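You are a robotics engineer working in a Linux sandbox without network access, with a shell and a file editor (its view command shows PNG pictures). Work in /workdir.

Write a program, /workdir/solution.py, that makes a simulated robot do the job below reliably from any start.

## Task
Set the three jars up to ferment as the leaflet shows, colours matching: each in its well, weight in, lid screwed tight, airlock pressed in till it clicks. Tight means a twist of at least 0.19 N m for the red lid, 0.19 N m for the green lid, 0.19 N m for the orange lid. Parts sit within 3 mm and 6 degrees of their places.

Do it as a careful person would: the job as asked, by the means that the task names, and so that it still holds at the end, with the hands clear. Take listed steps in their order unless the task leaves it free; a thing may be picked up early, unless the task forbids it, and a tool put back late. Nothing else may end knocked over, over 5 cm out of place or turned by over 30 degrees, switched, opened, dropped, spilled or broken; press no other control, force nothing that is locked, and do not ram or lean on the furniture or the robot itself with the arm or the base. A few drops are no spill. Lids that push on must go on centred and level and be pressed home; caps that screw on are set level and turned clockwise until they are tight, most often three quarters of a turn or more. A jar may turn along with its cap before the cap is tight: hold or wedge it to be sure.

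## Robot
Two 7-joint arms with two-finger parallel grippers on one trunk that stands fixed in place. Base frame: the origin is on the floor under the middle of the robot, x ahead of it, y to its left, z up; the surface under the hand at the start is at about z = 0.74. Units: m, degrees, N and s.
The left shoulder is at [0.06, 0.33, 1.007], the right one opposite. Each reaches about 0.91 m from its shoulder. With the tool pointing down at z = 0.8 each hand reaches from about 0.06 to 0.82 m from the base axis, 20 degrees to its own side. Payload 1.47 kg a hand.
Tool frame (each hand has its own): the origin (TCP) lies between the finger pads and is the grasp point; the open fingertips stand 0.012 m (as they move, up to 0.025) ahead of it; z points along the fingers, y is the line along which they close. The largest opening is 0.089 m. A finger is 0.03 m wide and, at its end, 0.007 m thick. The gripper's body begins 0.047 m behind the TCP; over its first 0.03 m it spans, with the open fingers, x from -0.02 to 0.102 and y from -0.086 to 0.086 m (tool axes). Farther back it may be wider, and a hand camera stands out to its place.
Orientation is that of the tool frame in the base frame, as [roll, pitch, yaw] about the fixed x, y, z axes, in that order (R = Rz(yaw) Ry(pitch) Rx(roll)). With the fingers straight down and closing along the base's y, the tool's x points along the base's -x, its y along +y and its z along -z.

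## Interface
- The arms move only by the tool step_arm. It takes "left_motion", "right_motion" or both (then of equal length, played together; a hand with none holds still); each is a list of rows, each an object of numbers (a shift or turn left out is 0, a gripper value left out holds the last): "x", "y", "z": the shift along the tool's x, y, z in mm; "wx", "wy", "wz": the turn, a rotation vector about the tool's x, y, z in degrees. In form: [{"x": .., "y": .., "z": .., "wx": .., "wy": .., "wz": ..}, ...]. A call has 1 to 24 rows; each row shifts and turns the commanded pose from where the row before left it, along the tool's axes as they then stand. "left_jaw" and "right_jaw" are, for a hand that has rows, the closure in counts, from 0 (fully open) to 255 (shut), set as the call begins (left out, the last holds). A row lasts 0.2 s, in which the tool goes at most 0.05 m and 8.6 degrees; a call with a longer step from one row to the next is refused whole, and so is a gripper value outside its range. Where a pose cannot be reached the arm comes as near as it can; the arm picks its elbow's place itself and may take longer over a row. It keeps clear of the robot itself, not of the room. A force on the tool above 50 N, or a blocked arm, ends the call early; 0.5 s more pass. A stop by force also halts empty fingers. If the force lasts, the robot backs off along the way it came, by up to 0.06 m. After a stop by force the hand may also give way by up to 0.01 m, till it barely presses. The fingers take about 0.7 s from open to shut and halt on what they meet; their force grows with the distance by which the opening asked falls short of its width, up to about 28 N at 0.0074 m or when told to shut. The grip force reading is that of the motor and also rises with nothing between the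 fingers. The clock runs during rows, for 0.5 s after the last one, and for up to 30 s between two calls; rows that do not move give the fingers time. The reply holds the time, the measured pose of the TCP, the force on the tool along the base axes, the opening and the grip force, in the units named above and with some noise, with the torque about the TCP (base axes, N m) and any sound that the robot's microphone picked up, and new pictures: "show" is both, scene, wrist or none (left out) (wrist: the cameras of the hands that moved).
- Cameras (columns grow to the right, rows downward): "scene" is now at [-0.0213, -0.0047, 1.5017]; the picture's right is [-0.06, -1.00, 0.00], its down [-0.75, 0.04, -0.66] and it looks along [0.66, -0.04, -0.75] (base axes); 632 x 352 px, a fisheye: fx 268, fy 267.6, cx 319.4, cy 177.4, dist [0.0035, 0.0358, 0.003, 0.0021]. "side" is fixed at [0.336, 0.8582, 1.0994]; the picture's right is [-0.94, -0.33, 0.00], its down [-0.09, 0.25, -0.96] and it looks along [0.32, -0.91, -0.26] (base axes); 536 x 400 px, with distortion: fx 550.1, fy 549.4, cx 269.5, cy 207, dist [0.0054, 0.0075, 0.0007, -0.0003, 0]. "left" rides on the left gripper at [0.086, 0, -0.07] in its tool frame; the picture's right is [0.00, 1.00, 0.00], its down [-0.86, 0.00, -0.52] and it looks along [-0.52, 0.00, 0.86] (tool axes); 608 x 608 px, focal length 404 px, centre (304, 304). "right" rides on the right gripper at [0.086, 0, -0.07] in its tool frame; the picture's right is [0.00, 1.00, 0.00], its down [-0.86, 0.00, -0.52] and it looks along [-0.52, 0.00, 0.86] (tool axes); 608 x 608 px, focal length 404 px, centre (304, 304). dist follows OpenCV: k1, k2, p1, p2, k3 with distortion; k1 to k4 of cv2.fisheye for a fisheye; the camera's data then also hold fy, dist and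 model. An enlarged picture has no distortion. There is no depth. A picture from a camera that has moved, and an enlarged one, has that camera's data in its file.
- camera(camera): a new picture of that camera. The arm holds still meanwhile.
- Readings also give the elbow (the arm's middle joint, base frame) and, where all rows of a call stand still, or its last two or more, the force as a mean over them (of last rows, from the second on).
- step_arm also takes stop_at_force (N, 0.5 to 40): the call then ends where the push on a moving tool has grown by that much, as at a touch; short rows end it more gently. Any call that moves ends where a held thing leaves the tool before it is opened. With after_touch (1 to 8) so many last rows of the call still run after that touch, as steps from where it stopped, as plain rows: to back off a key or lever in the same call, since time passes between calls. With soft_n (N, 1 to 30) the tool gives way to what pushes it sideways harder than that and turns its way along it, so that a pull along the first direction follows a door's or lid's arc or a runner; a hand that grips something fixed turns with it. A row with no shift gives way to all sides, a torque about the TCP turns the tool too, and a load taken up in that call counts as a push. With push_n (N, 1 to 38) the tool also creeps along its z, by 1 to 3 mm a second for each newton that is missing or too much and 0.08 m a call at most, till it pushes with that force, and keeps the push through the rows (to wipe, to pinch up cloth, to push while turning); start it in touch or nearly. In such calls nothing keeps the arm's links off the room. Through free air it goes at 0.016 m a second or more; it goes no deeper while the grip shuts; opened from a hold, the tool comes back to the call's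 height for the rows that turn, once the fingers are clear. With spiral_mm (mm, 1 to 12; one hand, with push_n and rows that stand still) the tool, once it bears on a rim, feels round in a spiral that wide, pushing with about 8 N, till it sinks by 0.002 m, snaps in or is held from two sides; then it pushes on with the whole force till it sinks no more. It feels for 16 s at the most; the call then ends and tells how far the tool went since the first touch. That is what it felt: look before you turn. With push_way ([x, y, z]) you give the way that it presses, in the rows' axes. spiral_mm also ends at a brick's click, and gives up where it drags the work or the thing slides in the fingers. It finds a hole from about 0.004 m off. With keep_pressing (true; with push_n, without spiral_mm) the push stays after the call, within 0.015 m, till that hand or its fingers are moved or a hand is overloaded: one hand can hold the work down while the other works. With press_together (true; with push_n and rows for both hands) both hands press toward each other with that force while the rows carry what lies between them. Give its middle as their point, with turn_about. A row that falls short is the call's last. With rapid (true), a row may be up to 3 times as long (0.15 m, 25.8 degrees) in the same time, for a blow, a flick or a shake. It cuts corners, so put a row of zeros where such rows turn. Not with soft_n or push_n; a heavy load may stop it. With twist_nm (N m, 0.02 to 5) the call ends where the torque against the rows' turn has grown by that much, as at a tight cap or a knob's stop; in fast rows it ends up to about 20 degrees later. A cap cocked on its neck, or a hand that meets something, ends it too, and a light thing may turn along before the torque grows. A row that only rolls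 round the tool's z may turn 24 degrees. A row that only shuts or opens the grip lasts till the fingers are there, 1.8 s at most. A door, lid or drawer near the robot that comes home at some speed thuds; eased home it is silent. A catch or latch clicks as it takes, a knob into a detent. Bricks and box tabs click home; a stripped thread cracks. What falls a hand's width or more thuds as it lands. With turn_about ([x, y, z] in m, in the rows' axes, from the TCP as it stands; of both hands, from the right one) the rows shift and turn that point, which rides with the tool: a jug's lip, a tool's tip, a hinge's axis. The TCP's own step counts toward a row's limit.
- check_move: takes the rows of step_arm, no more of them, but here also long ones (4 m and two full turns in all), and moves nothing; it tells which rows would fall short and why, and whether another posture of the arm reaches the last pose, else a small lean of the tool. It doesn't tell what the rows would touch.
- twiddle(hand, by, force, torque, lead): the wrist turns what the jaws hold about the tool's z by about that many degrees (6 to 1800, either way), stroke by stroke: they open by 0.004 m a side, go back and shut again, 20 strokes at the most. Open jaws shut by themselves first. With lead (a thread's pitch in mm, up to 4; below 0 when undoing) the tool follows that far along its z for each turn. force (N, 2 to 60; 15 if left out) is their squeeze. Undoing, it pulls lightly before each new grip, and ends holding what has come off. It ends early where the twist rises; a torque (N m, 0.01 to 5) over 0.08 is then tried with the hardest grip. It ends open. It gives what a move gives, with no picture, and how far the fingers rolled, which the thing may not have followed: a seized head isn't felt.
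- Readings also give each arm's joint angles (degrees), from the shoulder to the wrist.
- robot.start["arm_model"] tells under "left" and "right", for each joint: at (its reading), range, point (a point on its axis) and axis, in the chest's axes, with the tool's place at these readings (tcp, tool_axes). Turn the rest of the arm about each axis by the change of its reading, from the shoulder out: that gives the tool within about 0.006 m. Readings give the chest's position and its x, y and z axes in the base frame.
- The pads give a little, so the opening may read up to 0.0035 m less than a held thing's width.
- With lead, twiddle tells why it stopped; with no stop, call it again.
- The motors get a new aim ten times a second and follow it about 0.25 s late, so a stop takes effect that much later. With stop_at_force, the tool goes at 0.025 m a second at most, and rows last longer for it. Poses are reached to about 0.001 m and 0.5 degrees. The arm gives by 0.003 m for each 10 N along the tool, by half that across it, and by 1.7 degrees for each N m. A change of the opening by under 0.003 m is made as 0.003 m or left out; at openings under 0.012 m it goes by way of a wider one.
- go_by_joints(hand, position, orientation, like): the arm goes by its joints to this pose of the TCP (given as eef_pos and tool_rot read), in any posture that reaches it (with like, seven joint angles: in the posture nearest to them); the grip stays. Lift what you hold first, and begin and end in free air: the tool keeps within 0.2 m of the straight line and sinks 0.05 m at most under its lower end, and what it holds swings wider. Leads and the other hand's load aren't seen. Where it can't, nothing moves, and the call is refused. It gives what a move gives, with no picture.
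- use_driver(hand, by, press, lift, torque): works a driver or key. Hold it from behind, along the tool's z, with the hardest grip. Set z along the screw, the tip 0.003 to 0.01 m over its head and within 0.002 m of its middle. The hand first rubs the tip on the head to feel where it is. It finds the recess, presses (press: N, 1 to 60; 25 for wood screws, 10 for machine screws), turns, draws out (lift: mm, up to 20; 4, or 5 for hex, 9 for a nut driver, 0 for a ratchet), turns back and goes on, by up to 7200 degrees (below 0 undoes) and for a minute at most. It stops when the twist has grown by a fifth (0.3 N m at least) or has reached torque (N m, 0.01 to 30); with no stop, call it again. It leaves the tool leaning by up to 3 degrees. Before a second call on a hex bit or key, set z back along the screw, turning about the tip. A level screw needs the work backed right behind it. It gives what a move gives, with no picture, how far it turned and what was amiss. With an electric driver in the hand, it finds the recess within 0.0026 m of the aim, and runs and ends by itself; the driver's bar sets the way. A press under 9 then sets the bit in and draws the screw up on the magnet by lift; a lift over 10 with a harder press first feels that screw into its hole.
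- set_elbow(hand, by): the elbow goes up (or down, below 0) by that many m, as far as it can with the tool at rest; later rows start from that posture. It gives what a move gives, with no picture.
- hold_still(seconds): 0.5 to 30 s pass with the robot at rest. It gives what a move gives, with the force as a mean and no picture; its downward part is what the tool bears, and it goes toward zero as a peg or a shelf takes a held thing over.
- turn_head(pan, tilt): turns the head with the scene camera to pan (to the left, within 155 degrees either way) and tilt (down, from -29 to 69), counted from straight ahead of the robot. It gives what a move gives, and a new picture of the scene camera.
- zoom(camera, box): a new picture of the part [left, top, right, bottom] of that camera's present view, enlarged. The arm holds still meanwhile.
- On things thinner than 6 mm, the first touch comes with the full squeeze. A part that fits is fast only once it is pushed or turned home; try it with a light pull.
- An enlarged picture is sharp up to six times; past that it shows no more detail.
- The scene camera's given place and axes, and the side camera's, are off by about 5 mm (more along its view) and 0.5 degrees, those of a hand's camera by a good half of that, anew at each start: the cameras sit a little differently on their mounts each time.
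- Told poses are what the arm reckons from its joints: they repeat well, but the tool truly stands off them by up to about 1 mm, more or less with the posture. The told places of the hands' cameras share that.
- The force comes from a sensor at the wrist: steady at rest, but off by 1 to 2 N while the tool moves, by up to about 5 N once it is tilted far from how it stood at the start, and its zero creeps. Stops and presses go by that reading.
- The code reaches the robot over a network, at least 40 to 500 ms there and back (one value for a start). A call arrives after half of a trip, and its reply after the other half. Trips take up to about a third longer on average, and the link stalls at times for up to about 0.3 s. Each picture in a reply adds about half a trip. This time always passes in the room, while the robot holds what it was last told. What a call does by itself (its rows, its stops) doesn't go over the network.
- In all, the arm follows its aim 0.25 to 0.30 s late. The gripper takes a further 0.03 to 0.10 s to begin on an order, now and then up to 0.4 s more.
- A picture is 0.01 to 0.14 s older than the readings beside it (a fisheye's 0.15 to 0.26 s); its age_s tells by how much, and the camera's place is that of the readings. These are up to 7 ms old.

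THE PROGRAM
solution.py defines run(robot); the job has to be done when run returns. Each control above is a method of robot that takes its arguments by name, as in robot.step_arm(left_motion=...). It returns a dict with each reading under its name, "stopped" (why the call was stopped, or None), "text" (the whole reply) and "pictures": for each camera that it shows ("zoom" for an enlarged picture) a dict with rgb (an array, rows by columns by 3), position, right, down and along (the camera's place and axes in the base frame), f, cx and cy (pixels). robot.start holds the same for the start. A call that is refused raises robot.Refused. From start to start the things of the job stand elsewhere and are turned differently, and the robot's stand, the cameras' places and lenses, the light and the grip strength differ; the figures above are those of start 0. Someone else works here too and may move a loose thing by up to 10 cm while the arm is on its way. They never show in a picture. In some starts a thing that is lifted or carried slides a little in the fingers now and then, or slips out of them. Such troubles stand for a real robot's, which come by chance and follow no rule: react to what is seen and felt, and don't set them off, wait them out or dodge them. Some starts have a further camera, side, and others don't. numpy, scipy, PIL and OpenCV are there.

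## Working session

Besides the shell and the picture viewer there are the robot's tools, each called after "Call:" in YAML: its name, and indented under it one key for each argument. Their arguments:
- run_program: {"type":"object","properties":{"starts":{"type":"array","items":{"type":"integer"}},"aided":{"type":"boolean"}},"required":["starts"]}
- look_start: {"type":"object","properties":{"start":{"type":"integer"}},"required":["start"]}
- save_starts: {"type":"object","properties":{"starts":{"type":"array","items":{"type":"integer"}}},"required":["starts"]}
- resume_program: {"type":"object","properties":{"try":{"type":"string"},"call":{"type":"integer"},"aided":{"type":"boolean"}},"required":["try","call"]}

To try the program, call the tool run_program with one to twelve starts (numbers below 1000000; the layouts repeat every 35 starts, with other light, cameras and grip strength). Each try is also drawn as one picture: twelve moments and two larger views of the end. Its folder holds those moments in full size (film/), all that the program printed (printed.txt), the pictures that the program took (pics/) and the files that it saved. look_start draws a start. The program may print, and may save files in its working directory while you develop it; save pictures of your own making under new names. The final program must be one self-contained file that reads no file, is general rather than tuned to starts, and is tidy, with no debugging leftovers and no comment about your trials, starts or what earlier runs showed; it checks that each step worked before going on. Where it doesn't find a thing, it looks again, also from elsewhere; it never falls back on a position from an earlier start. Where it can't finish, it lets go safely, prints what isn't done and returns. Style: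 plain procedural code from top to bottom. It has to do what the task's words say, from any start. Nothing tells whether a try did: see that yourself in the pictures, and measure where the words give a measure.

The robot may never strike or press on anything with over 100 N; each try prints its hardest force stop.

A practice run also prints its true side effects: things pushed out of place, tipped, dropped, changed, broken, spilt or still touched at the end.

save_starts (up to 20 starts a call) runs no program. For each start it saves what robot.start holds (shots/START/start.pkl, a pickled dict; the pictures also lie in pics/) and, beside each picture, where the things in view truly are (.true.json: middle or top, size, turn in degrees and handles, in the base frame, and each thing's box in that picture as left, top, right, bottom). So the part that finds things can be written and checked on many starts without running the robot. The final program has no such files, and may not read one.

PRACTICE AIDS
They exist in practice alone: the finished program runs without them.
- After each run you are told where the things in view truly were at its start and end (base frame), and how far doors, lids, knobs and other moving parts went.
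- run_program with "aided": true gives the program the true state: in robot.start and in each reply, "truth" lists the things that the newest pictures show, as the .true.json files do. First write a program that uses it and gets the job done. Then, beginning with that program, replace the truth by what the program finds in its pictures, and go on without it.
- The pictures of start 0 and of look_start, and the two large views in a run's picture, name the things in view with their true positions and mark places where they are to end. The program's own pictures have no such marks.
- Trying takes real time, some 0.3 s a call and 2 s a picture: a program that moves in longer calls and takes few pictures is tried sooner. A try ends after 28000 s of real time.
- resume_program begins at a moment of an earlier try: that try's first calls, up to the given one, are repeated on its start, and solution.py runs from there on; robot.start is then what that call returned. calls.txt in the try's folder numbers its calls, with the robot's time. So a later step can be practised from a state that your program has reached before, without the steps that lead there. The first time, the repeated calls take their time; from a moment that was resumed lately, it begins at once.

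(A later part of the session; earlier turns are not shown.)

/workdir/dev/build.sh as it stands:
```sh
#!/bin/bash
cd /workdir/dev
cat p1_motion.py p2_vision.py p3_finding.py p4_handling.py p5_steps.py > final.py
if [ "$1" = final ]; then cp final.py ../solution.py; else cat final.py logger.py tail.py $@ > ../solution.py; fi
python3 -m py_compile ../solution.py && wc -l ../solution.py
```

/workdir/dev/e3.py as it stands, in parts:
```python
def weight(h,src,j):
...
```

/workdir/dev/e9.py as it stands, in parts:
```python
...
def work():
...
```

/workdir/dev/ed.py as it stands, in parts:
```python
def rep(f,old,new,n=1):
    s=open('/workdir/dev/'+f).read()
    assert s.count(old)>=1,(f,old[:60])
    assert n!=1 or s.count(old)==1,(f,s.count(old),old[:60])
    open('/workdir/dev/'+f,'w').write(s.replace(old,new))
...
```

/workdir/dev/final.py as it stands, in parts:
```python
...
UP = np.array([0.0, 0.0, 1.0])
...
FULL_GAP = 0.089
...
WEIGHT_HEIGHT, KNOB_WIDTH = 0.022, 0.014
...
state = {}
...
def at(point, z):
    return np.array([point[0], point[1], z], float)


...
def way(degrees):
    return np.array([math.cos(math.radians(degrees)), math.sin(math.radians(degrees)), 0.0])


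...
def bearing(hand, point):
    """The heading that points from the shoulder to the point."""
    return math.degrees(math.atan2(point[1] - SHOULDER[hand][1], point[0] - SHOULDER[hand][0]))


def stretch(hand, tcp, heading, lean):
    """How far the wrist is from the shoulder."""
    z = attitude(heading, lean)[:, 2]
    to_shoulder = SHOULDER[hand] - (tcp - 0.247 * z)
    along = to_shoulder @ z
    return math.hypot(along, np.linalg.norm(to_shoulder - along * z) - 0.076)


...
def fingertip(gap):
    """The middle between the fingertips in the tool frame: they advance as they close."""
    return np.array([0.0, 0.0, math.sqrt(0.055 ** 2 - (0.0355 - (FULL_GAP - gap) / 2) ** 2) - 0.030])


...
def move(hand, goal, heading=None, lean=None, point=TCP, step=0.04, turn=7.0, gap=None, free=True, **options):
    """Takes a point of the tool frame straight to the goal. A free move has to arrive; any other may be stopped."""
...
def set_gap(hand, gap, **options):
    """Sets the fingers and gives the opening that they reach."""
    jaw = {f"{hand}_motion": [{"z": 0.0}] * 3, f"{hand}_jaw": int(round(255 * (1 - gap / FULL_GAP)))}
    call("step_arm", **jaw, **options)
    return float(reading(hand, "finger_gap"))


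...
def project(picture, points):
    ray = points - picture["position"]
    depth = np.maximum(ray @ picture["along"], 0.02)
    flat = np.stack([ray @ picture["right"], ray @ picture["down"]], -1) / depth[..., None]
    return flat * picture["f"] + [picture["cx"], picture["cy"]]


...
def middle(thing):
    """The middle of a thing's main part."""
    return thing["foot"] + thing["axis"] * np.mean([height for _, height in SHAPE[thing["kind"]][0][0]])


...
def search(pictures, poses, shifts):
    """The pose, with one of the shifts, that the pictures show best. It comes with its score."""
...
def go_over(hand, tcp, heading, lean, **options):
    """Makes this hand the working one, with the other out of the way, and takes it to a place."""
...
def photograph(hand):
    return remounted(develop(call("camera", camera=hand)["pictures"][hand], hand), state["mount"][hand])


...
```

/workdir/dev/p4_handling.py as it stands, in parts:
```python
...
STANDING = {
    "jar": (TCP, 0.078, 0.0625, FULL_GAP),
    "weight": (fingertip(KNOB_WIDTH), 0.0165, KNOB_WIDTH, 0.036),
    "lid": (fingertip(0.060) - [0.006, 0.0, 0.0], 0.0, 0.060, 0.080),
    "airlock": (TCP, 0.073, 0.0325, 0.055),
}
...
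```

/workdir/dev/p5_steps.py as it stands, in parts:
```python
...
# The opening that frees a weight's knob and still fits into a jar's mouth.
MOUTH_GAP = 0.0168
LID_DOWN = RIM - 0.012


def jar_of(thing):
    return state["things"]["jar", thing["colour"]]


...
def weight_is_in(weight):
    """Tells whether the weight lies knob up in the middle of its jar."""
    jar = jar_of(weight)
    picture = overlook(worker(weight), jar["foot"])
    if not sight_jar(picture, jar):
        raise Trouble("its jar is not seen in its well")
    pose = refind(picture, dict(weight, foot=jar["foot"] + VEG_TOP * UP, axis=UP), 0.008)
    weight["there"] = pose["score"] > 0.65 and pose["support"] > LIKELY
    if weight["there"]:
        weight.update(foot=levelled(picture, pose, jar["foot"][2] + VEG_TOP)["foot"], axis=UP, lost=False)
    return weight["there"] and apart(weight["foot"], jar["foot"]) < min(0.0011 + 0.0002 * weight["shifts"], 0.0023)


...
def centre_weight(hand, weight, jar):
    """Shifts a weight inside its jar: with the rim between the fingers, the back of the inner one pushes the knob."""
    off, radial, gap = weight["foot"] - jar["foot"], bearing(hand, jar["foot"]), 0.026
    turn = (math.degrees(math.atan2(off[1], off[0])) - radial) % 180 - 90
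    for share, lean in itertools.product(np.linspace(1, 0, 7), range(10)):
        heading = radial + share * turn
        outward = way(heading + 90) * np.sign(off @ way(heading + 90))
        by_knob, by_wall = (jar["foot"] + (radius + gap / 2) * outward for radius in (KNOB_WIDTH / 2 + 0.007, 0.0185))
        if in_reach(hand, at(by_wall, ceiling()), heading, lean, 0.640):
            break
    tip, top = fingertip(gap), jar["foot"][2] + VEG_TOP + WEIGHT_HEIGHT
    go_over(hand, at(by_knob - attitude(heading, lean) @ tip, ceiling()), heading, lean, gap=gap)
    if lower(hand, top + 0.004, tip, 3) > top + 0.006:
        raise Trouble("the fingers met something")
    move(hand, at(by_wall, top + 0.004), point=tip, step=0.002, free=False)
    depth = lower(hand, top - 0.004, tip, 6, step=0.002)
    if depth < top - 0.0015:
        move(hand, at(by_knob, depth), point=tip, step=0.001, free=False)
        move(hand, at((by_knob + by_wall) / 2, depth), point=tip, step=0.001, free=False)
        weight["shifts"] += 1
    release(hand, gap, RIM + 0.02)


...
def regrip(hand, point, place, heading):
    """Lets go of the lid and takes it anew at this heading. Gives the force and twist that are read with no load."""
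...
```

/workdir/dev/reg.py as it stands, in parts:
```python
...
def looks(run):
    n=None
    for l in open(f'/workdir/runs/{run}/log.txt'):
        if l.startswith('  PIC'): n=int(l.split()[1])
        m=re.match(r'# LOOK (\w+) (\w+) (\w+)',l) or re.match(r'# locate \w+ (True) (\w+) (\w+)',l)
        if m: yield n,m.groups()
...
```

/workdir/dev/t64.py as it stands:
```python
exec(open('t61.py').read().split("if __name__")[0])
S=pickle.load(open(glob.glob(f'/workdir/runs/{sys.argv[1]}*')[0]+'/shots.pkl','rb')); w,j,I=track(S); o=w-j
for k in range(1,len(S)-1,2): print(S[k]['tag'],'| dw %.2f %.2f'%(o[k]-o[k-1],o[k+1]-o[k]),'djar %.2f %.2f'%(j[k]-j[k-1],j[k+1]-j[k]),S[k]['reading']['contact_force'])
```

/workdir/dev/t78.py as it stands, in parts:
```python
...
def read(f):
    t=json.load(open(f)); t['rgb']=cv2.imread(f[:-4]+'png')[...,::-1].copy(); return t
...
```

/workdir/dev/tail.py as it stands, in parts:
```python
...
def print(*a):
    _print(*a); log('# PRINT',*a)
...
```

```bash
cd /workdir/dev && cat > t83.py <<'EOF'
exec(open('t78.py').read().split("def read")[0])
import re
num=r'(-?[\d.]+(?:e-?\d+)?)'
def vec(s): return np.array([float(x) for x in re.findall(num,s)])
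rows=[]
for d in sorted(glob.glob('/workdir/runs/0*_start*')):
    if not 41<=int(os.path.basename(d)[:3])<=63 or not os.path.exists(d+'/log.txt'): continue
    L=open(d+'/log.txt').read().split('\n'); looks=[]
    for i,l in enumerate(L):
        if l.startswith('# LOOK weight_is_in') and 'weight [' in l and 'mouth' in L[i-2]:
            looks.append((i,l.split()[4],vec(re.search(r'\[(.*?)\]',L[i-2]).group(1)),vec(re.search(r'\[(.*?)\]',l).group(1)),l.split()[3]))
    for (i,c,j0,w0,ok),(k,c1,j1,w1,_) in zip(looks,looks[1:]):
        if c!=c1 or ok=='True': continue
        M=[l for l in L[i:k] if re.match(r'\d+ [\d.]+ [lr] ',l)]
        P=[]
        for l in M:
            f=l.split(); p=np.array(f[3:6],float); R=Rotation.from_euler('xyz',np.array(f[7:10],float),degrees=True).as_matrix(); g=float(f[19]); P.append((p+R@fingertip(g),R,g,np.array(f[11:14],float),f[2],p,f[21:28],'stopped' in l))
        low=[q for q in P if q[0][2]<0.8385]
        if len(low)<3: continue
        q=low[1]; y=q[1][:,1]*[1,1,0]; y/=np.linalg.norm(y); out=y*np.sign((q[0]-j0)@y); side=np.cross(UP,out)
        lean=math.degrees(math.acos(-q[1][2,2])); h='left' if q[4]=='l' else 'right'; st=stretch(h,q[5],math.degrees(math.atan2(q[1][1,0],q[1][0,0])),lean)
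        a=lambda v:v@out*1e3; s=lambda v:v@side*1e3
        rows.append((st,f"{os.path.basename(d)[:3]}_{d.split('start')[1]:4} {c[0]} {q[4]} st {st:.3f} lean {lean:3.1f} gap {q[2]*1e3:.1f} | wall {a(low[0][0]-j0)-31.5:4.1f},{s(low[0][0]-j0):4.1f} knob {a(q[0]-j0)-27:4.1f},{s(q[0]-j0):4.1f} back {a(low[2][0]-j0)-29.25:4.1f},{s(low[2][0]-j0):4.1f} z {q[0][2]*1e3-840:4.1f} F {q[3]@out:4.1f} | w {a(w0-j0):3.1f} -> {a(w1-j1):4.1f},{s(w1-j1)-s(w0-j0):4.1f} jar {a(j1-j0):4.1f},{s(j1-j0):4.1f} {'!' if low[0][7] else ''}"))
for r in sorted(rows): print(r[1])
EOF
python3 t83.py | cut -c1-190 | awk 'NR<=15 || NR>30' | head -75
```

```text
049_56   o r st 0.572 lean 0.2 gap 26.1 | wall -0.2,-0.0 knob  0.3, 0.0 back  0.2, 0.3 z -4.1 F  0.3 | w 1.9 -> -0.5,-0.1 jar  0.8,-0.2 
058_2105 o r st 0.584 lean 0.0 gap 26.0 | wall -0.3, 0.0 knob  0.6, 0.2 back  0.4,-0.5 z -3.8 F  0.5 | w 2.5 ->  1.2,-0.4 jar  0.2, 0.3 
049_56   g r st 0.586 lean 0.3 gap 26.1 | wall  0.0, 0.0 knob  0.4,-0.6 back -0.2,-0.4 z -4.1 F  0.5 | w 1.5 -> -0.1,-0.2 jar  0.7,-0.4 
048_29   o r st 0.588 lean 0.1 gap 25.9 | wall  0.6,-0.3 knob  0.4, 0.0 back  1.1,-0.5 z -5.4 F  0.2 | w 1.7 ->  0.8,-0.8 jar -0.4,-0.9 
058_2105 o r st 0.591 lean 0.1 gap 26.0 | wall -0.1,-0.4 knob  0.3,-0.3 back  0.1,-0.3 z -3.4 F  0.5 | w 1.3 ->  1.0,-1.0 jar -0.1,-0.1 
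060_2105 o r st 0.592 lean 0.1 gap 26.0 | wall  0.2,-0.5 knob  0.8,-0.4 back  0.3,-0.4 z -3.4 F -0.4 | w 1.6 ->  0.6,-0.1 jar -0.2, 0.2 
049_61   o r st 0.595 lean 0.1 gap 25.2 | wall  0.6,-0.5 knob  1.1,-0.6 back  1.0,-0.9 z -3.6 F  0.4 | w 1.2 ->  1.2, 0.3 jar  0.1,-0.1 
048_222  o r st 0.596 lean 0.2 gap 26.0 | wall -0.2, 0.2 knob -0.2,-0.3 back  0.2,-0.6 z -4.3 F -0.1 | w 1.6 -> -0.5,-0.5 jar -0.1,-0.1 
042_190  o r st 0.598 lean 0.1 gap 26.0 | wall -0.5, 0.2 knob -0.3,-0.4 back -0.1,-0.6 z -3.9 F -0.0 | w 1.8 -> -0.6,-0.2 jar  0.1, 0.1 
042_213  o r st 0.598 lean 0.2 gap 26.0 | wall -0.1,-0.3 knob -0.2, 0.1 back -0.6, 0.0 z -4.3 F  0.0 | w 3.0 ->  0.6, 0.5 jar  0.1,-0.6 
048_222  g r st 0.598 lean 0.3 gap 26.0 | wall -0.2,-0.1 knob  0.5,-0.6 back -0.3,-0.3 z -3.8 F  0.1 | w 1.5 ->  0.4,-2.2 jar  0.0, 1.0 
044_215  g r st 0.602 lean 0.1 gap 25.2 | wall -0.4, 0.5 knob -0.1,-0.1 back -0.1,-0.5 z -3.9 F  0.3 | w 2.5 -> -0.1,-0.1 jar  0.1,-0.2 
049_57   g r st 0.602 lean 0.2 gap 26.5 | wall  0.1, 0.1 knob -0.2, 0.2 back -0.3,-0.4 z -3.5 F  0.3 | w 2.0 -> -0.4, 0.3 jar -0.1,-0.1 
041_176  o r st 0.603 lean 0.0 gap 25.8 | wall  0.2, 0.2 knob  0.1,-0.6 back  0.5,-0.3 z -3.5 F -0.1 | w 1.7 ->  0.6,-1.3 jar  0.5, 0.4 
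049_61   g r st 0.603 lean 0.3 gap 25.2 | wall -0.2,-0.5 knob  0.1,-0.2 back -0.0,-0.0 z -5.0 F -0.1 | w 1.5 -> -0.2,-0.1 jar  0.2,-0.1 
042_211  o r st 0.620 lean 0.3 gap 25.9 | wall -0.5,-0.1 knob  0.6,-0.2 back  0.5, 0.1 z -4.8 F  0.3 | w 1.9 ->  1.2,-0.3 jar -0.3, 0.1 
042_212  r l st 0.620 lean 0.1 gap 25.9 | wall -0.5,-0.1 knob -0.1,-0.0 back -0.9,-0.3 z -4.5 F  0.3 | w 1.5 -> -1.1,-0.2 jar -0.1, 0.1 
060_2105 r l st 0.621 lean 0.2 gap 26.0 | wall  0.2, 0.4 knob  0.2, 0.3 back  0.2,-0.1 z -3.6 F -0.0 | w 3.5 ->  2.1, 0.1 jar -0.2, 1.0 
042_212  g r st 0.621 lean 0.1 gap 25.9 | wall  0.1,-0.2 knob  0.7,-0.2 back -0.0,-0.0 z -3.8 F -0.2 | w 1.8 -> -0.1,-0.1 jar  0.2, 0.5 
058_2105 r l st 0.622 lean 0.2 gap 26.0 | wall  0.1, 0.1 knob  0.6,-0.2 back  0.5, 0.3 z -4.7 F -0.4 | w 1.6 ->  1.4, 1.0 jar -0.1,-0.0 
060_2105 r l st 0.623 lean 0.2 gap 26.0 | wall -0.6,-0.5 knob -0.7, 0.4 back -0.3,-0.5 z -4.7 F  0.1 | w 2.1 ->  0.4, 1.7 jar -0.0,-0.5 
049_63   r l st 0.623 lean 0.2 gap 26.0 | wall -0.5,-0.4 knob -0.2, 0.1 back -0.1,-0.2 z -4.4 F  0.2 | w 3.8 ->  1.3, 0.9 jar -0.3, 0.4 
044_216  o r st 0.623 lean 9.1 gap 25.2 | wall -0.7,-0.1 knob  0.2,-0.3 back  0.1, 0.1 z -3.2 F -0.3 | w 1.9 ->  0.0,-1.4 jar  0.9,-0.1 
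042_187  r l st 0.624 lean 0.1 gap 25.5 | wall -0.5, 0.4 knob -0.1, 0.2 back -0.1, 0.1 z -3.4 F  0.8 | w 1.3 ->  0.3,-0.7 jar  0.1, 0.5 
060_2105 r l st 0.624 lean 7.0 gap 26.0 | wall -0.3,-0.1 knob -0.1,-0.3 back -0.3, 0.4 z -4.2 F  0.2 | w 1.2 ->  2.3,-2.9 jar -0.4,-1.1 
042_194  g r st 0.624 lean 7.9 gap 25.2 | wall  0.2,-0.4 knob  0.2, 0.5 back -0.0, 0.2 z -4.8 F  0.4 | w 2.3 ->  0.2, 1.7 jar  0.3, 0.4 
049_62   r l st 0.624 lean 0.2 gap 26.1 | wall -0.6,-0.5 knob  0.1,-0.4 back  0.5,-0.4 z -5.6 F -0.1 | w 1.5 ->  0.1, 1.0 jar  0.0,-0.4 
042_193  r l st 0.625 lean 9.0 gap 25.8 | wall -0.3, 0.4 knob -0.1, 0.7 back  0.4, 0.3 z -3.9 F  1.0 | w 1.7 ->  1.6,-3.4 jar  0.2, 0.5 
049_57   g r st 0.625 lean 7.0 gap 26.1 | wall -0.2,-0.5 knob -0.3,-0.5 back -0.4, 0.5 z -4.1 F  0.0 | w 1.1 -> -1.4, 1.5 jar  0.8,-0.4 
060_2105 r l st 0.625 lean 6.0 gap 26.0 | wall -0.6, 0.2 knob -0.3,-0.2 back -1.1,-0.1 z -4.3 F  0.2 | w 1.5 ->  0.6,-2.1 jar  0.1,-0.7 
044_222  g r st 0.625 lean 5.1 gap 25.5 | wall -0.4, 0.2 knob -0.5, 0.3 back -0.0, 0.9 z -3.7 F  0.1 | w 1.3 -> -0.3, 0.3 jar  0.1, 0.1 
049_56   g r st 0.625 lean 6.0 gap 26.1 | wall -0.7,-0.6 knob -1.1,-0.6 back -0.9,-0.6 z -4.4 F -0.3 | w 1.2 -> -1.3,-1.0 jar  0.4,-0.1 
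048_222  r l st 0.625 lean 4.0 gap 25.2 | wall -0.4,-0.0 knob -0.9,-0.8 back -1.4,-0.6 z -4.6 F  0.0 | w 1.6 ->  0.8,-3.3 jar  1.0, 0.4 
049_55   g r st 0.625 lean 9.0 gap 25.5 | wall -0.1,-0.6 knob  0.4,-0.6 back -0.1,-0.5 z -4.3 F -0.1 | w 1.2 -> -0.6,-3.3 jar  1.5,-0.8 
042_189  r l st 0.625 lean 5.0 gap 25.2 | wall -0.4,-0.1 knob  0.2,-0.1 back  0.1, 0.3 z -3.4 F  0.1 | w 3.7 ->  0.8,-1.0 jar  0.1, 0.2 
049_61   g r st 0.626 lean 8.1 gap 25.2 | wall -0.4, 0.0 knob  0.3, 0.5 back  0.4, 0.2 z -4.6 F  0.0 | w 1.6 -> -0.8, 2.1 jar  1.2,-0.1 
042_190  o r st 0.626 lean 3.9 gap 26.0 | wall  0.1,-0.2 knob  0.2,-0.4 back  0.1,-0.4 z -3.6 F -0.5 | w 2.0 -> -0.4, 1.8 jar  1.3,-0.8 
049_63   r l st 0.626 lean 8.1 gap 26.0 | wall -0.3, 0.1 knob  0.5,-0.0 back -1.0, 0.3 z -3.8 F -0.1 | w 1.3 ->  2.4,-2.9 jar  0.2,-0.1 
044_215  g r st 0.626 lean 7.8 gap 25.2 | wall  0.1, 0.1 knob  0.8, 0.4 back -0.1, 0.5 z -4.1 F -0.3 | w 1.5 -> -0.6, 2.4 jar  1.3,-0.3 
041_181  g r st 0.626 lean 8.0 gap 25.5 | wall  0.8, 0.9 knob  1.7, 0.8 back  1.4, 0.4 z -5.4 F -0.5 | w 1.0 ->  0.3, 1.3 jar  0.3, 0.7 
049_185  g r st 0.626 lean 0.1 gap 25.1 | wall -0.1, 0.1 knob  2.1, 0.3 back -0.1, 0.2 z -2.0 F  0.3 | w 1.5 ->  2.1,-1.9 jar  1.0, 0.6 !
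049_65   o r st 0.626 lean 2.0 gap 25.1 | wall  0.4, 0.1 knob  0.2,-0.3 back -0.0,-0.4 z -4.1 F -0.0 | w 2.9 -> -0.5, 0.1 jar  0.2,-0.5 
048_29   r l st 0.626 lean 3.1 gap 25.1 | wall -0.4,-0.7 knob -0.4,-1.0 back -0.4,-1.0 z -4.0 F  0.2 | w 1.4 ->  0.5,-1.4 jar  0.1,-0.2 
048_222  g r st 0.626 lean 1.9 gap 26.0 | wall -0.1, 0.3 knob  0.3, 0.8 back  0.5, 1.2 z -4.3 F  0.2 | w 2.2 -> -0.4, 0.9 jar  0.5,-0.2 
048_188  g r st 0.626 lean 8.9 gap 26.0 | wall -0.8,-0.5 knob -0.3,-0.6 back -0.0,-0.2 z -3.8 F  0.3 | w 2.0 -> -0.8,-0.1 jar  1.5, 1.1 
044_221  g r st 0.626 lean 3.9 gap 26.0 | wall  0.0,-0.2 knob  0.1,-0.9 back -0.0,-0.1 z -2.9 F  0.4 | w 1.9 ->  0.3,-1.4 jar -0.6, 0.3 
042_211  r l st 0.626 lean 3.0 gap 25.2 | wall -0.3,-0.3 knob  0.2, 0.1 back -0.2, 0.1 z -3.5 F  0.1 | w 1.6 ->  0.4, 1.8 jar  0.4, 0.6 
042_194  r l st 0.626 lean 7.9 gap 25.6 | wall -0.2,-0.3 knob  0.0,-0.1 back  0.2,-0.7 z -3.5 F  0.1 | w 1.4 ->  2.1,-3.0 jar  0.0, 0.2 
042_212  g r st 0.626 lean 7.2 gap 25.9 | wall  0.5,-0.5 knob  0.7,-0.1 back  0.2,-0.3 z -3.2 F  0.4 | w 1.7 -> -0.2,-1.8 jar  0.8,-0.2 
048_190  r l st 0.626 lean 8.7 gap 25.3 | wall -0.4,-0.1 knob  0.4,-0.4 back -0.2,-0.6 z -4.2 F -0.2 | w 0.9 ->  0.7, 1.2 jar -0.7, 1.0 
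058_225  g r st 0.626 lean 0.2 gap 25.9 | wall -0.4, 0.5 knob  0.1, 0.3 back -0.5, 0.4 z -3.6 F  0.1 | w 1.4 -> -0.2,-0.2 jar -0.6, 0.4 
058_2105 r l st 0.627 lean 3.1 gap 26.0 | wall -0.3, 0.6 knob  2.1, 0.6 back -0.1, 0.8 z -2.4 F -0.1 | w 1.7 ->  1.5, 0.5 jar  0.3,-0.1 !
058_2105 r l st 0.627 lean 5.9 gap 26.0 | wall -0.8,-0.2 knob  0.1,-0.2 back -0.3, 0.0 z -3.4 F  0.4 | w 1.6 ->  0.9,-1.7 jar -0.4,-0.7 
044_221  g r st 0.627 lean 5.2 gap 26.0 | wall  0.1, 0.9 knob  0.5, 0.7 back  0.2, 0.1 z -3.5 F  0.7 | w 1.5 ->  0.3, 1.2 jar  0.7, 0.0 
042_188  g r st 0.627 lean 7.9 gap 26.0 | wall -0.2,-0.5 knob  0.8,-0.7 back -0.3,-0.5 z -4.3 F  0.4 | w 3.1 ->  1.9, 0.5 jar  0.4,-0.0 
041_181  o r st 0.627 lean 3.0 gap 25.3 | wall -0.1, 0.0 knob  0.2, 1.1 back -0.1, 0.5 z -2.4 F  0.5 | w 2.1 ->  0.5,-1.2 jar  1.3,-0.3 
049_185  g r st 0.627 lean 5.9 gap 25.1 | wall -0.3, 0.8 knob  0.2, 0.3 back -0.3, 0.1 z -4.2 F  0.1 | w 1.9 ->  0.7, 1.3 jar  0.8, 0.5 
049_62   r l st 0.627 lean 2.2 gap 26.1 | wall -0.1,-0.3 knob -0.1,-0.9 back  0.6,-0.3 z -4.6 F  0.0 | w 1.9 ->  0.1,-1.4 jar  0.4,-0.5 
048_222  g r st 0.627 lean 0.9 gap 26.0 | wall  0.0,-0.1 knob -0.6,-0.3 back -0.3, 0.2 z -4.5 F  0.1 | w 2.2 -> -1.4,-0.3 jar  0.2, 0.7 
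060_1025 g r st 0.627 lean 0.1 gap 26.0 | wall -0.1, 0.5 knob  0.3,-0.1 back  0.0, 0.6 z -4.4 F  0.5 | w 2.6 ->  0.5,-0.7 jar -0.2,-0.3 
049_63   r l st 0.627 lean 1.0 gap 26.0 | wall -0.4,-0.6 knob -0.2, 0.7 back  0.2,-0.2 z -4.2 F  0.2 | w 3.0 ->  1.1, 0.6 jar  0.1,-0.2 
042_188  g r st 0.628 lean 4.8 gap 26.0 | wall -0.8,-0.8 knob -0.1,-1.0 back -0.1,-1.0 z -3.7 F  0.4 | w 1.9 ->  1.4, 0.3 jar -0.7,-1.1 
042_212  o r st 0.628 lean 2.9 gap 25.5 | wall  0.3,-0.1 knob  0.7, 0.3 back -0.0, 0.1 z -3.7 F  0.9 | w 1.5 ->  0.6, 0.5 jar  0.3,-0.6 
041_185  g r st 0.628 lean 0.1 gap 25.8 | wall  0.6, 0.3 knob -0.2, 0.4 back -0.2, 0.1 z -3.9 F  0.3 | w 2.1 ->  0.3,-0.9 jar -0.1,-0.0 
049_60   r l st 0.628 lean 3.9 gap 25.2 | wall  0.1, 0.2 knob  0.4, 0.0 back  0.3,-0.0 z -4.6 F -0.4 | w 1.6 ->  1.0,-0.2 jar  0.5, 0.5 
041_181  r l st 0.628 lean 1.1 gap 25.3 | wall -0.3, 0.3 knob  0.6, 0.9 back  0.4, 0.2 z -4.2 F  0.0 | w 2.6 ->  2.5, 0.1 jar -1.3, 0.7 
049_64   g r st 0.628 lean 0.2 gap 26.0 | wall -0.2,-0.4 knob  0.2, 0.4 back -0.4, 0.1 z -4.3 F -0.2 | w 2.6 ->  0.5, 0.8 jar -0.3,-0.5 
041_181  r l st 0.628 lean 1.0 gap 25.3 | wall -0.5, 0.3 knob -0.9, 0.4 back -0.6, 0.0 z -3.8 F -0.1 | w 2.5 -> -0.8, 0.9 jar  1.6,-0.2 
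041_185  r l st 0.629 lean 4.0 gap 25.8 | wall -0.4, 0.6 knob  0.2, 0.8 back  0.1, 0.8 z -3.4 F -0.3 | w 2.0 -> -0.1, 0.1 jar  0.4, 0.1 
049_62   g r st 0.629 lean 0.9 gap 25.1 | wall -0.6,-0.4 knob  0.3,-0.1 back -0.4,-0.2 z -3.5 F  0.5 | w 1.7 ->  0.1, 0.1 jar -0.2,-0.1 
041_184  g r st 0.629 lean 4.9 gap 25.2 | wall -0.0, 0.1 knob  0.6, 0.9 back  0.5, 0.8 z -2.9 F -0.2 | w 1.5 ->  0.9, 0.4 jar  0.0, 0.3 
042_192  g r st 0.630 lean 1.8 gap 25.9 | wall  1.2, 1.8 knob  1.2, 1.6 back  1.8, 1.0 z -6.7 F  0.2 | w 1.4 -> -0.8, 1.7 jar  1.4,-0.2 
042_212  g r st 0.630 lean 1.8 gap 25.9 | wall  0.1, 0.6 knob -0.4, 0.9 back -0.6, 1.2 z -3.9 F -0.3 | w 1.6 -> -1.7,-0.1 jar  0.6, 0.2 
044_225  g r st 0.630 lean 1.0 gap 25.9 | wall  0.8, 0.3 knob  1.1, 0.3 back  1.0, 0.7 z -5.3 F  0.1 | w 2.5 ->  0.5,-0.3 jar -0.0, 0.1 
060_225  r l st 0.630 lean 0.9 gap 25.9 | wall -0.0,-0.4 knob -0.2,-0.3 back  0.3,-0.8 z -3.5 F  0.5 | w 1.2 -> -0.7, 0.0 jar  0.1, 0.2 
```

```bash
cd /workdir/dev && python3 t64.py 061 | cut -c1-140; cat ed.py; cat adopt.py | head -20; cat dims.py | head -30 | cut -c1-200
```

```text
down step 0.001 off 0 z -0.0069 | dw 0.01 -0.72 djar 0.12 0.95 [-0.1, -0.4, 0.5]
down step 0.001 off 1 z -0.0072 | dw 0.08 -0.04 djar -0.01 0.08 [0.1, 0.0, 0.3]
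down step 0.001 off -1 z 0.0002 | dw -0.03 0.01 djar 0.06 0.02 [-0.1, 0.1, 0.6]
down step 0.003 off 0 z -0.0014 | dw 0.00 0.00 djar -0.02 -0.02 [-0.4, -0.1, -0.4]
down step 0.003 off 1 z -0.0070 | dw -0.04 0.05 djar 0.06 -0.04 [-0.2, 0.4, 0.6]
down step 0.003 off -1 z -0.0009 | dw -0.01 -0.02 djar 0.07 0.08 [-0.8, -0.4, 0.2]
down step 0.001 off 0 z -0.0068 | dw 0.10 -0.04 djar -0.36 0.26 [-0.3, -0.5, 0.0]
down step 0.001 off 1 z -0.0071 | dw -0.06 0.02 djar 0.10 -0.06 [0.6, 0.0, 0.1]
down step 0.001 off -1 z -0.0012 | dw 0.00 0.02 djar -0.04 -0.10 [-1.2, -0.7, -0.1]
down step 0.003 off 0 z 0.0007 | dw -0.83 -0.03 djar -0.08 0.13 [-0.5, -0.5, 0.3]
down step 0.003 off 1 z -0.0070 | dw -0.03 -0.01 djar 0.03 0.11 [-0.9, 0.1, 0.5]
down step 0.003 off -1 z -0.0004 | dw -0.01 0.01 djar -0.05 -0.04 [-0.7, -0.2, 0.4]
def rep(f,old,new,n=1):
    s=open('/workdir/dev/'+f).read()
    assert s.count(old)>=1,(f,old[:60])
    assert n!=1 or s.count(old)==1,(f,s.count(old),old[:60])
    open('/workdir/dev/'+f,'w').write(s.replace(old,new))
def repdef(f,name,new):
    import re
    s=open('/workdir/dev/'+f).read()
    i=s.index(f'def {name}('); m=re.search(r'\n\n\n(?=\S)',s[i:]); j=i+m.start() if m else len(s.rstrip('\n'))
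    open('/workdir/dev/'+f,'w').write(s[:i]+new.strip('\n')+s[j:])

def adopt(robot,hand):
    state.update(robot=robot, reading=robot.start, hand=hand, held=None, clicks=0, top=RIM + 0.008, table={}, fixtures=[],things={},wells={})
    state["head shift"], state["mount"] = np.zeros(3), {h: np.zeros(6) for h in SIDE}
    for h in SIDE:
        p,a=measured(h); r=reading(h,'tool_rot')
        state[h]=dict(position=p,axes=attitude(r[2],-r[1]),heading=r[2],lean=-r[1])
from v0 import *
import pickle,os,collections
CAL={}
if os.path.exists('/workdir/dev/cal.pkl'): CAL=pickle.load(open('/workdir/dev/cal.pkl','rb'))
def calibrated(r):
    P=load(r)
    for h in('left','right'):
        if (r,h) not in CAL: CAL[r,h]=calibrate(P,h)[0]; pickle.dump(CAL,open('/workdir/dev/cal.pkl','wb'))
    for p in P:
        if p['hand']!='scene': p['tool']=tool(p['pic']); p['pic']=corrected({k:v for k,v in p['pic'].items() if k not in('shows','smooth','tone')},CAL[r,p['hand']])
    return P
if __name__=='__main__':
  S=collections.defaultdict(list)
  def one(key,pic,foot,rims):
    f,sup,sd=fit(pic,foot,UP,rims,XYZ,(5,3,2))
    if sup<0.4: S[key].append([np.nan]*5); return
    c=f+rims[0][1]*UP; z=foot[2]+rims[0][1]; k=(z-pic['position'][2])/(c[2]-pic['position'][2]); c2=pic['position']+(c-pic['position'])*k
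    v=(foot-pic['position'])[:2]; tan=np.linalg.norm(v)/(pic['position'][2]-z); v/=np.linalg.norm(v)
    S[key].append([rims[0][0]*k*1000,(c2-foot)[:2]@v*1000,tan,sup,sd])
  for r in RUNS:
    for p in calibrated(r):
        w=p['tag'].split(); c=w[-1]
        if p['hand']=='scene' or 'held' in w or 'over' in w: continue
        pic=develop(dict(p['pic']))
        if w[0]=='lid' and (len(w)==2 or w[1] in('low','set')):
            o=tr(p,c+' lid'); f=at(o['centre'],o['foot_top_z'][0]); k=' '.join(w[:-1])
            one(k+' top',pic,f,[(0.030,0.016,c,0)]); one(k+' grom',pic,f,[(0.0105,0.020,'dark',-1)]); one(k+' sil',pic,f,[(0.030,0.016,c,-1),(0.030,0.0,c,1)])
        if w[0]=='weight' and (len(w)==1 or w[1] in('low','set')):
            o=tr(p,'glass weight',p['tool'][0]); f=at(o['centre'],o['foot_top_z'][0]); k=' '.join(w[:2])
            one(k+' top',pic,f,[(0.021,0.010,'glass',-1)]); one(k+' sil',pic,f,[(0.021,0.010,'glass',-1),(0.021,0.0,'glass',1)])
```

```bash
cd /workdir/dev && python3 - <<'EOF'
from ed import *
rep('p5_steps.py','''        by_knob, by_wall = (jar["foot"] + (radius + gap / 2) * outward for radius in (KNOB_WIDTH / 2 + 0.007, 0.0185))
''','''        # A leaning finger has its tip ahead of where it passes the jar's neck.
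        ahead = 0.01 * math.tan(math.radians(lean)) * way(heading)
        by_knob = jar["foot"] + ahead + (KNOB_WIDTH / 2 + 0.007 + gap / 2) * outward
        by_wall = by_knob + (KNOB_ROOM + off @ outward) / 2 * outward
''')
rep('p5_steps.py','''MOUTH_GAP = 0.0168
''','''MOUTH_GAP = 0.0168
# The play of a finger between the glass and the knob of a weight that lies in the middle.
KNOB_ROOM = 0.0047
''')
rep('p5_steps.py','min(0.0011 + 0.0002 * weight["shifts"], 0.0023)','min(0.0008 + 0.0002 * weight["shifts"], 0.002)')
EOF
cat > e24.py <<'EOF'

# stroke variants, watched by the left hand's camera
import sys
exec_=None
OBS=dict(on=False,jar=None); SHOTS=[]
_park=park
def park(hand):
    if hand=='left' and OBS['on']: return
    _park(hand)
def observe():
    _park('right')
    go_over('left',np.array([0.47,0.22,0.95]),-42,0,gap=FULL_GAP)
    move('left',np.array([0.47,0.22,0.90]),-42,75)
    move('left',np.array([0.47,0.22,0.83]),-42,85)
    OBS['on']=True; OBS['P']=photograph('left')
def shoot(tag):
    P=OBS['P']; c=at(OBS['jar']['foot'],0.815); u,v=project(P,c); h=0.046*P['f']/((c-P['position'])@P['along'])*1.15
    r=state['robot'].zoom(camera='left',box=[int(u-h),int(v-h*0.7),int(u+h),int(v+h*0.7)]); z=r['pictures']['zoom']
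    rd={k[6:]:v for k,v in state['reading'].items() if k.startswith('right_')}
    SHOTS.append(dict(n=state['robot'].n,tag=tag,colour=OBS['jar']['colour'],foot=OBS['jar']['foot'].copy(),cam={k:z[k] for k in z if k!='rgb'},png=cv2.imencode('.png',z['rgb'][...,::-1])[1],truth=r.get('truth'),reading=rd,stopped=state['reading'].get('stopped')))
VAR={'now':(0.0045,7.0),'slow':(0.0045,3.0),'hard':(0.012,7.0),'light':(0.0015,7.0)}
def stroke(hand,place,name,sense):
    point,radial=STANDING['lid'][0],bearing(hand,place); depth,turn=VAR[name]
    regrip(hand,point,place,radial+45*sense)
    move(hand,place-depth*UP,point=point,step=0.002,free=False)
    move(hand,place-(depth+0.001*sense)*UP,radial-45*sense,point=point,turn=turn,free=False)
    shoot('turned '+name); set_gap(hand,0.074); shoot('opened '+name)
_so=screw_on; RNG=np.random.default_rng(int(time.time()*1000)%100000)
def screw_on(hand,lid,place):
    shoot('seated'); set_gap(hand,0.074); shoot('seat opened')
    if not lid.get('looped'):
        lid['looped']=True; stroke(hand,place,'now',1)
        for name in RNG.permutation(list(VAR)):
            for sense in (1,1,-1,-1): stroke(hand,place,name,sense)
    _so(hand,lid,place)
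_tight=tighten
def tighten(*a):
    shoot('strokes'); r=_tight(*a); shoot('tightened'); return r
def _watched(work):
    def w(t):
        if not OBS['on']: observe()
        OBS['jar']=dict(jar_of(t)); shoot('begin '+t['kind'])
        try: work(t); shoot('end '+t['kind'])
        finally:
            OBS['jar']=None; pickle.dump(SHOTS,open('shots.pkl','wb'))
    return w
STEPS=tuple((k,c,a,_watched(b) if k in ('lid','airlock') else b,e) for k,c,a,b,e in STEPS[:3])
EOF
./build.sh e24.py
```

```text
1691 ../solution.py
```

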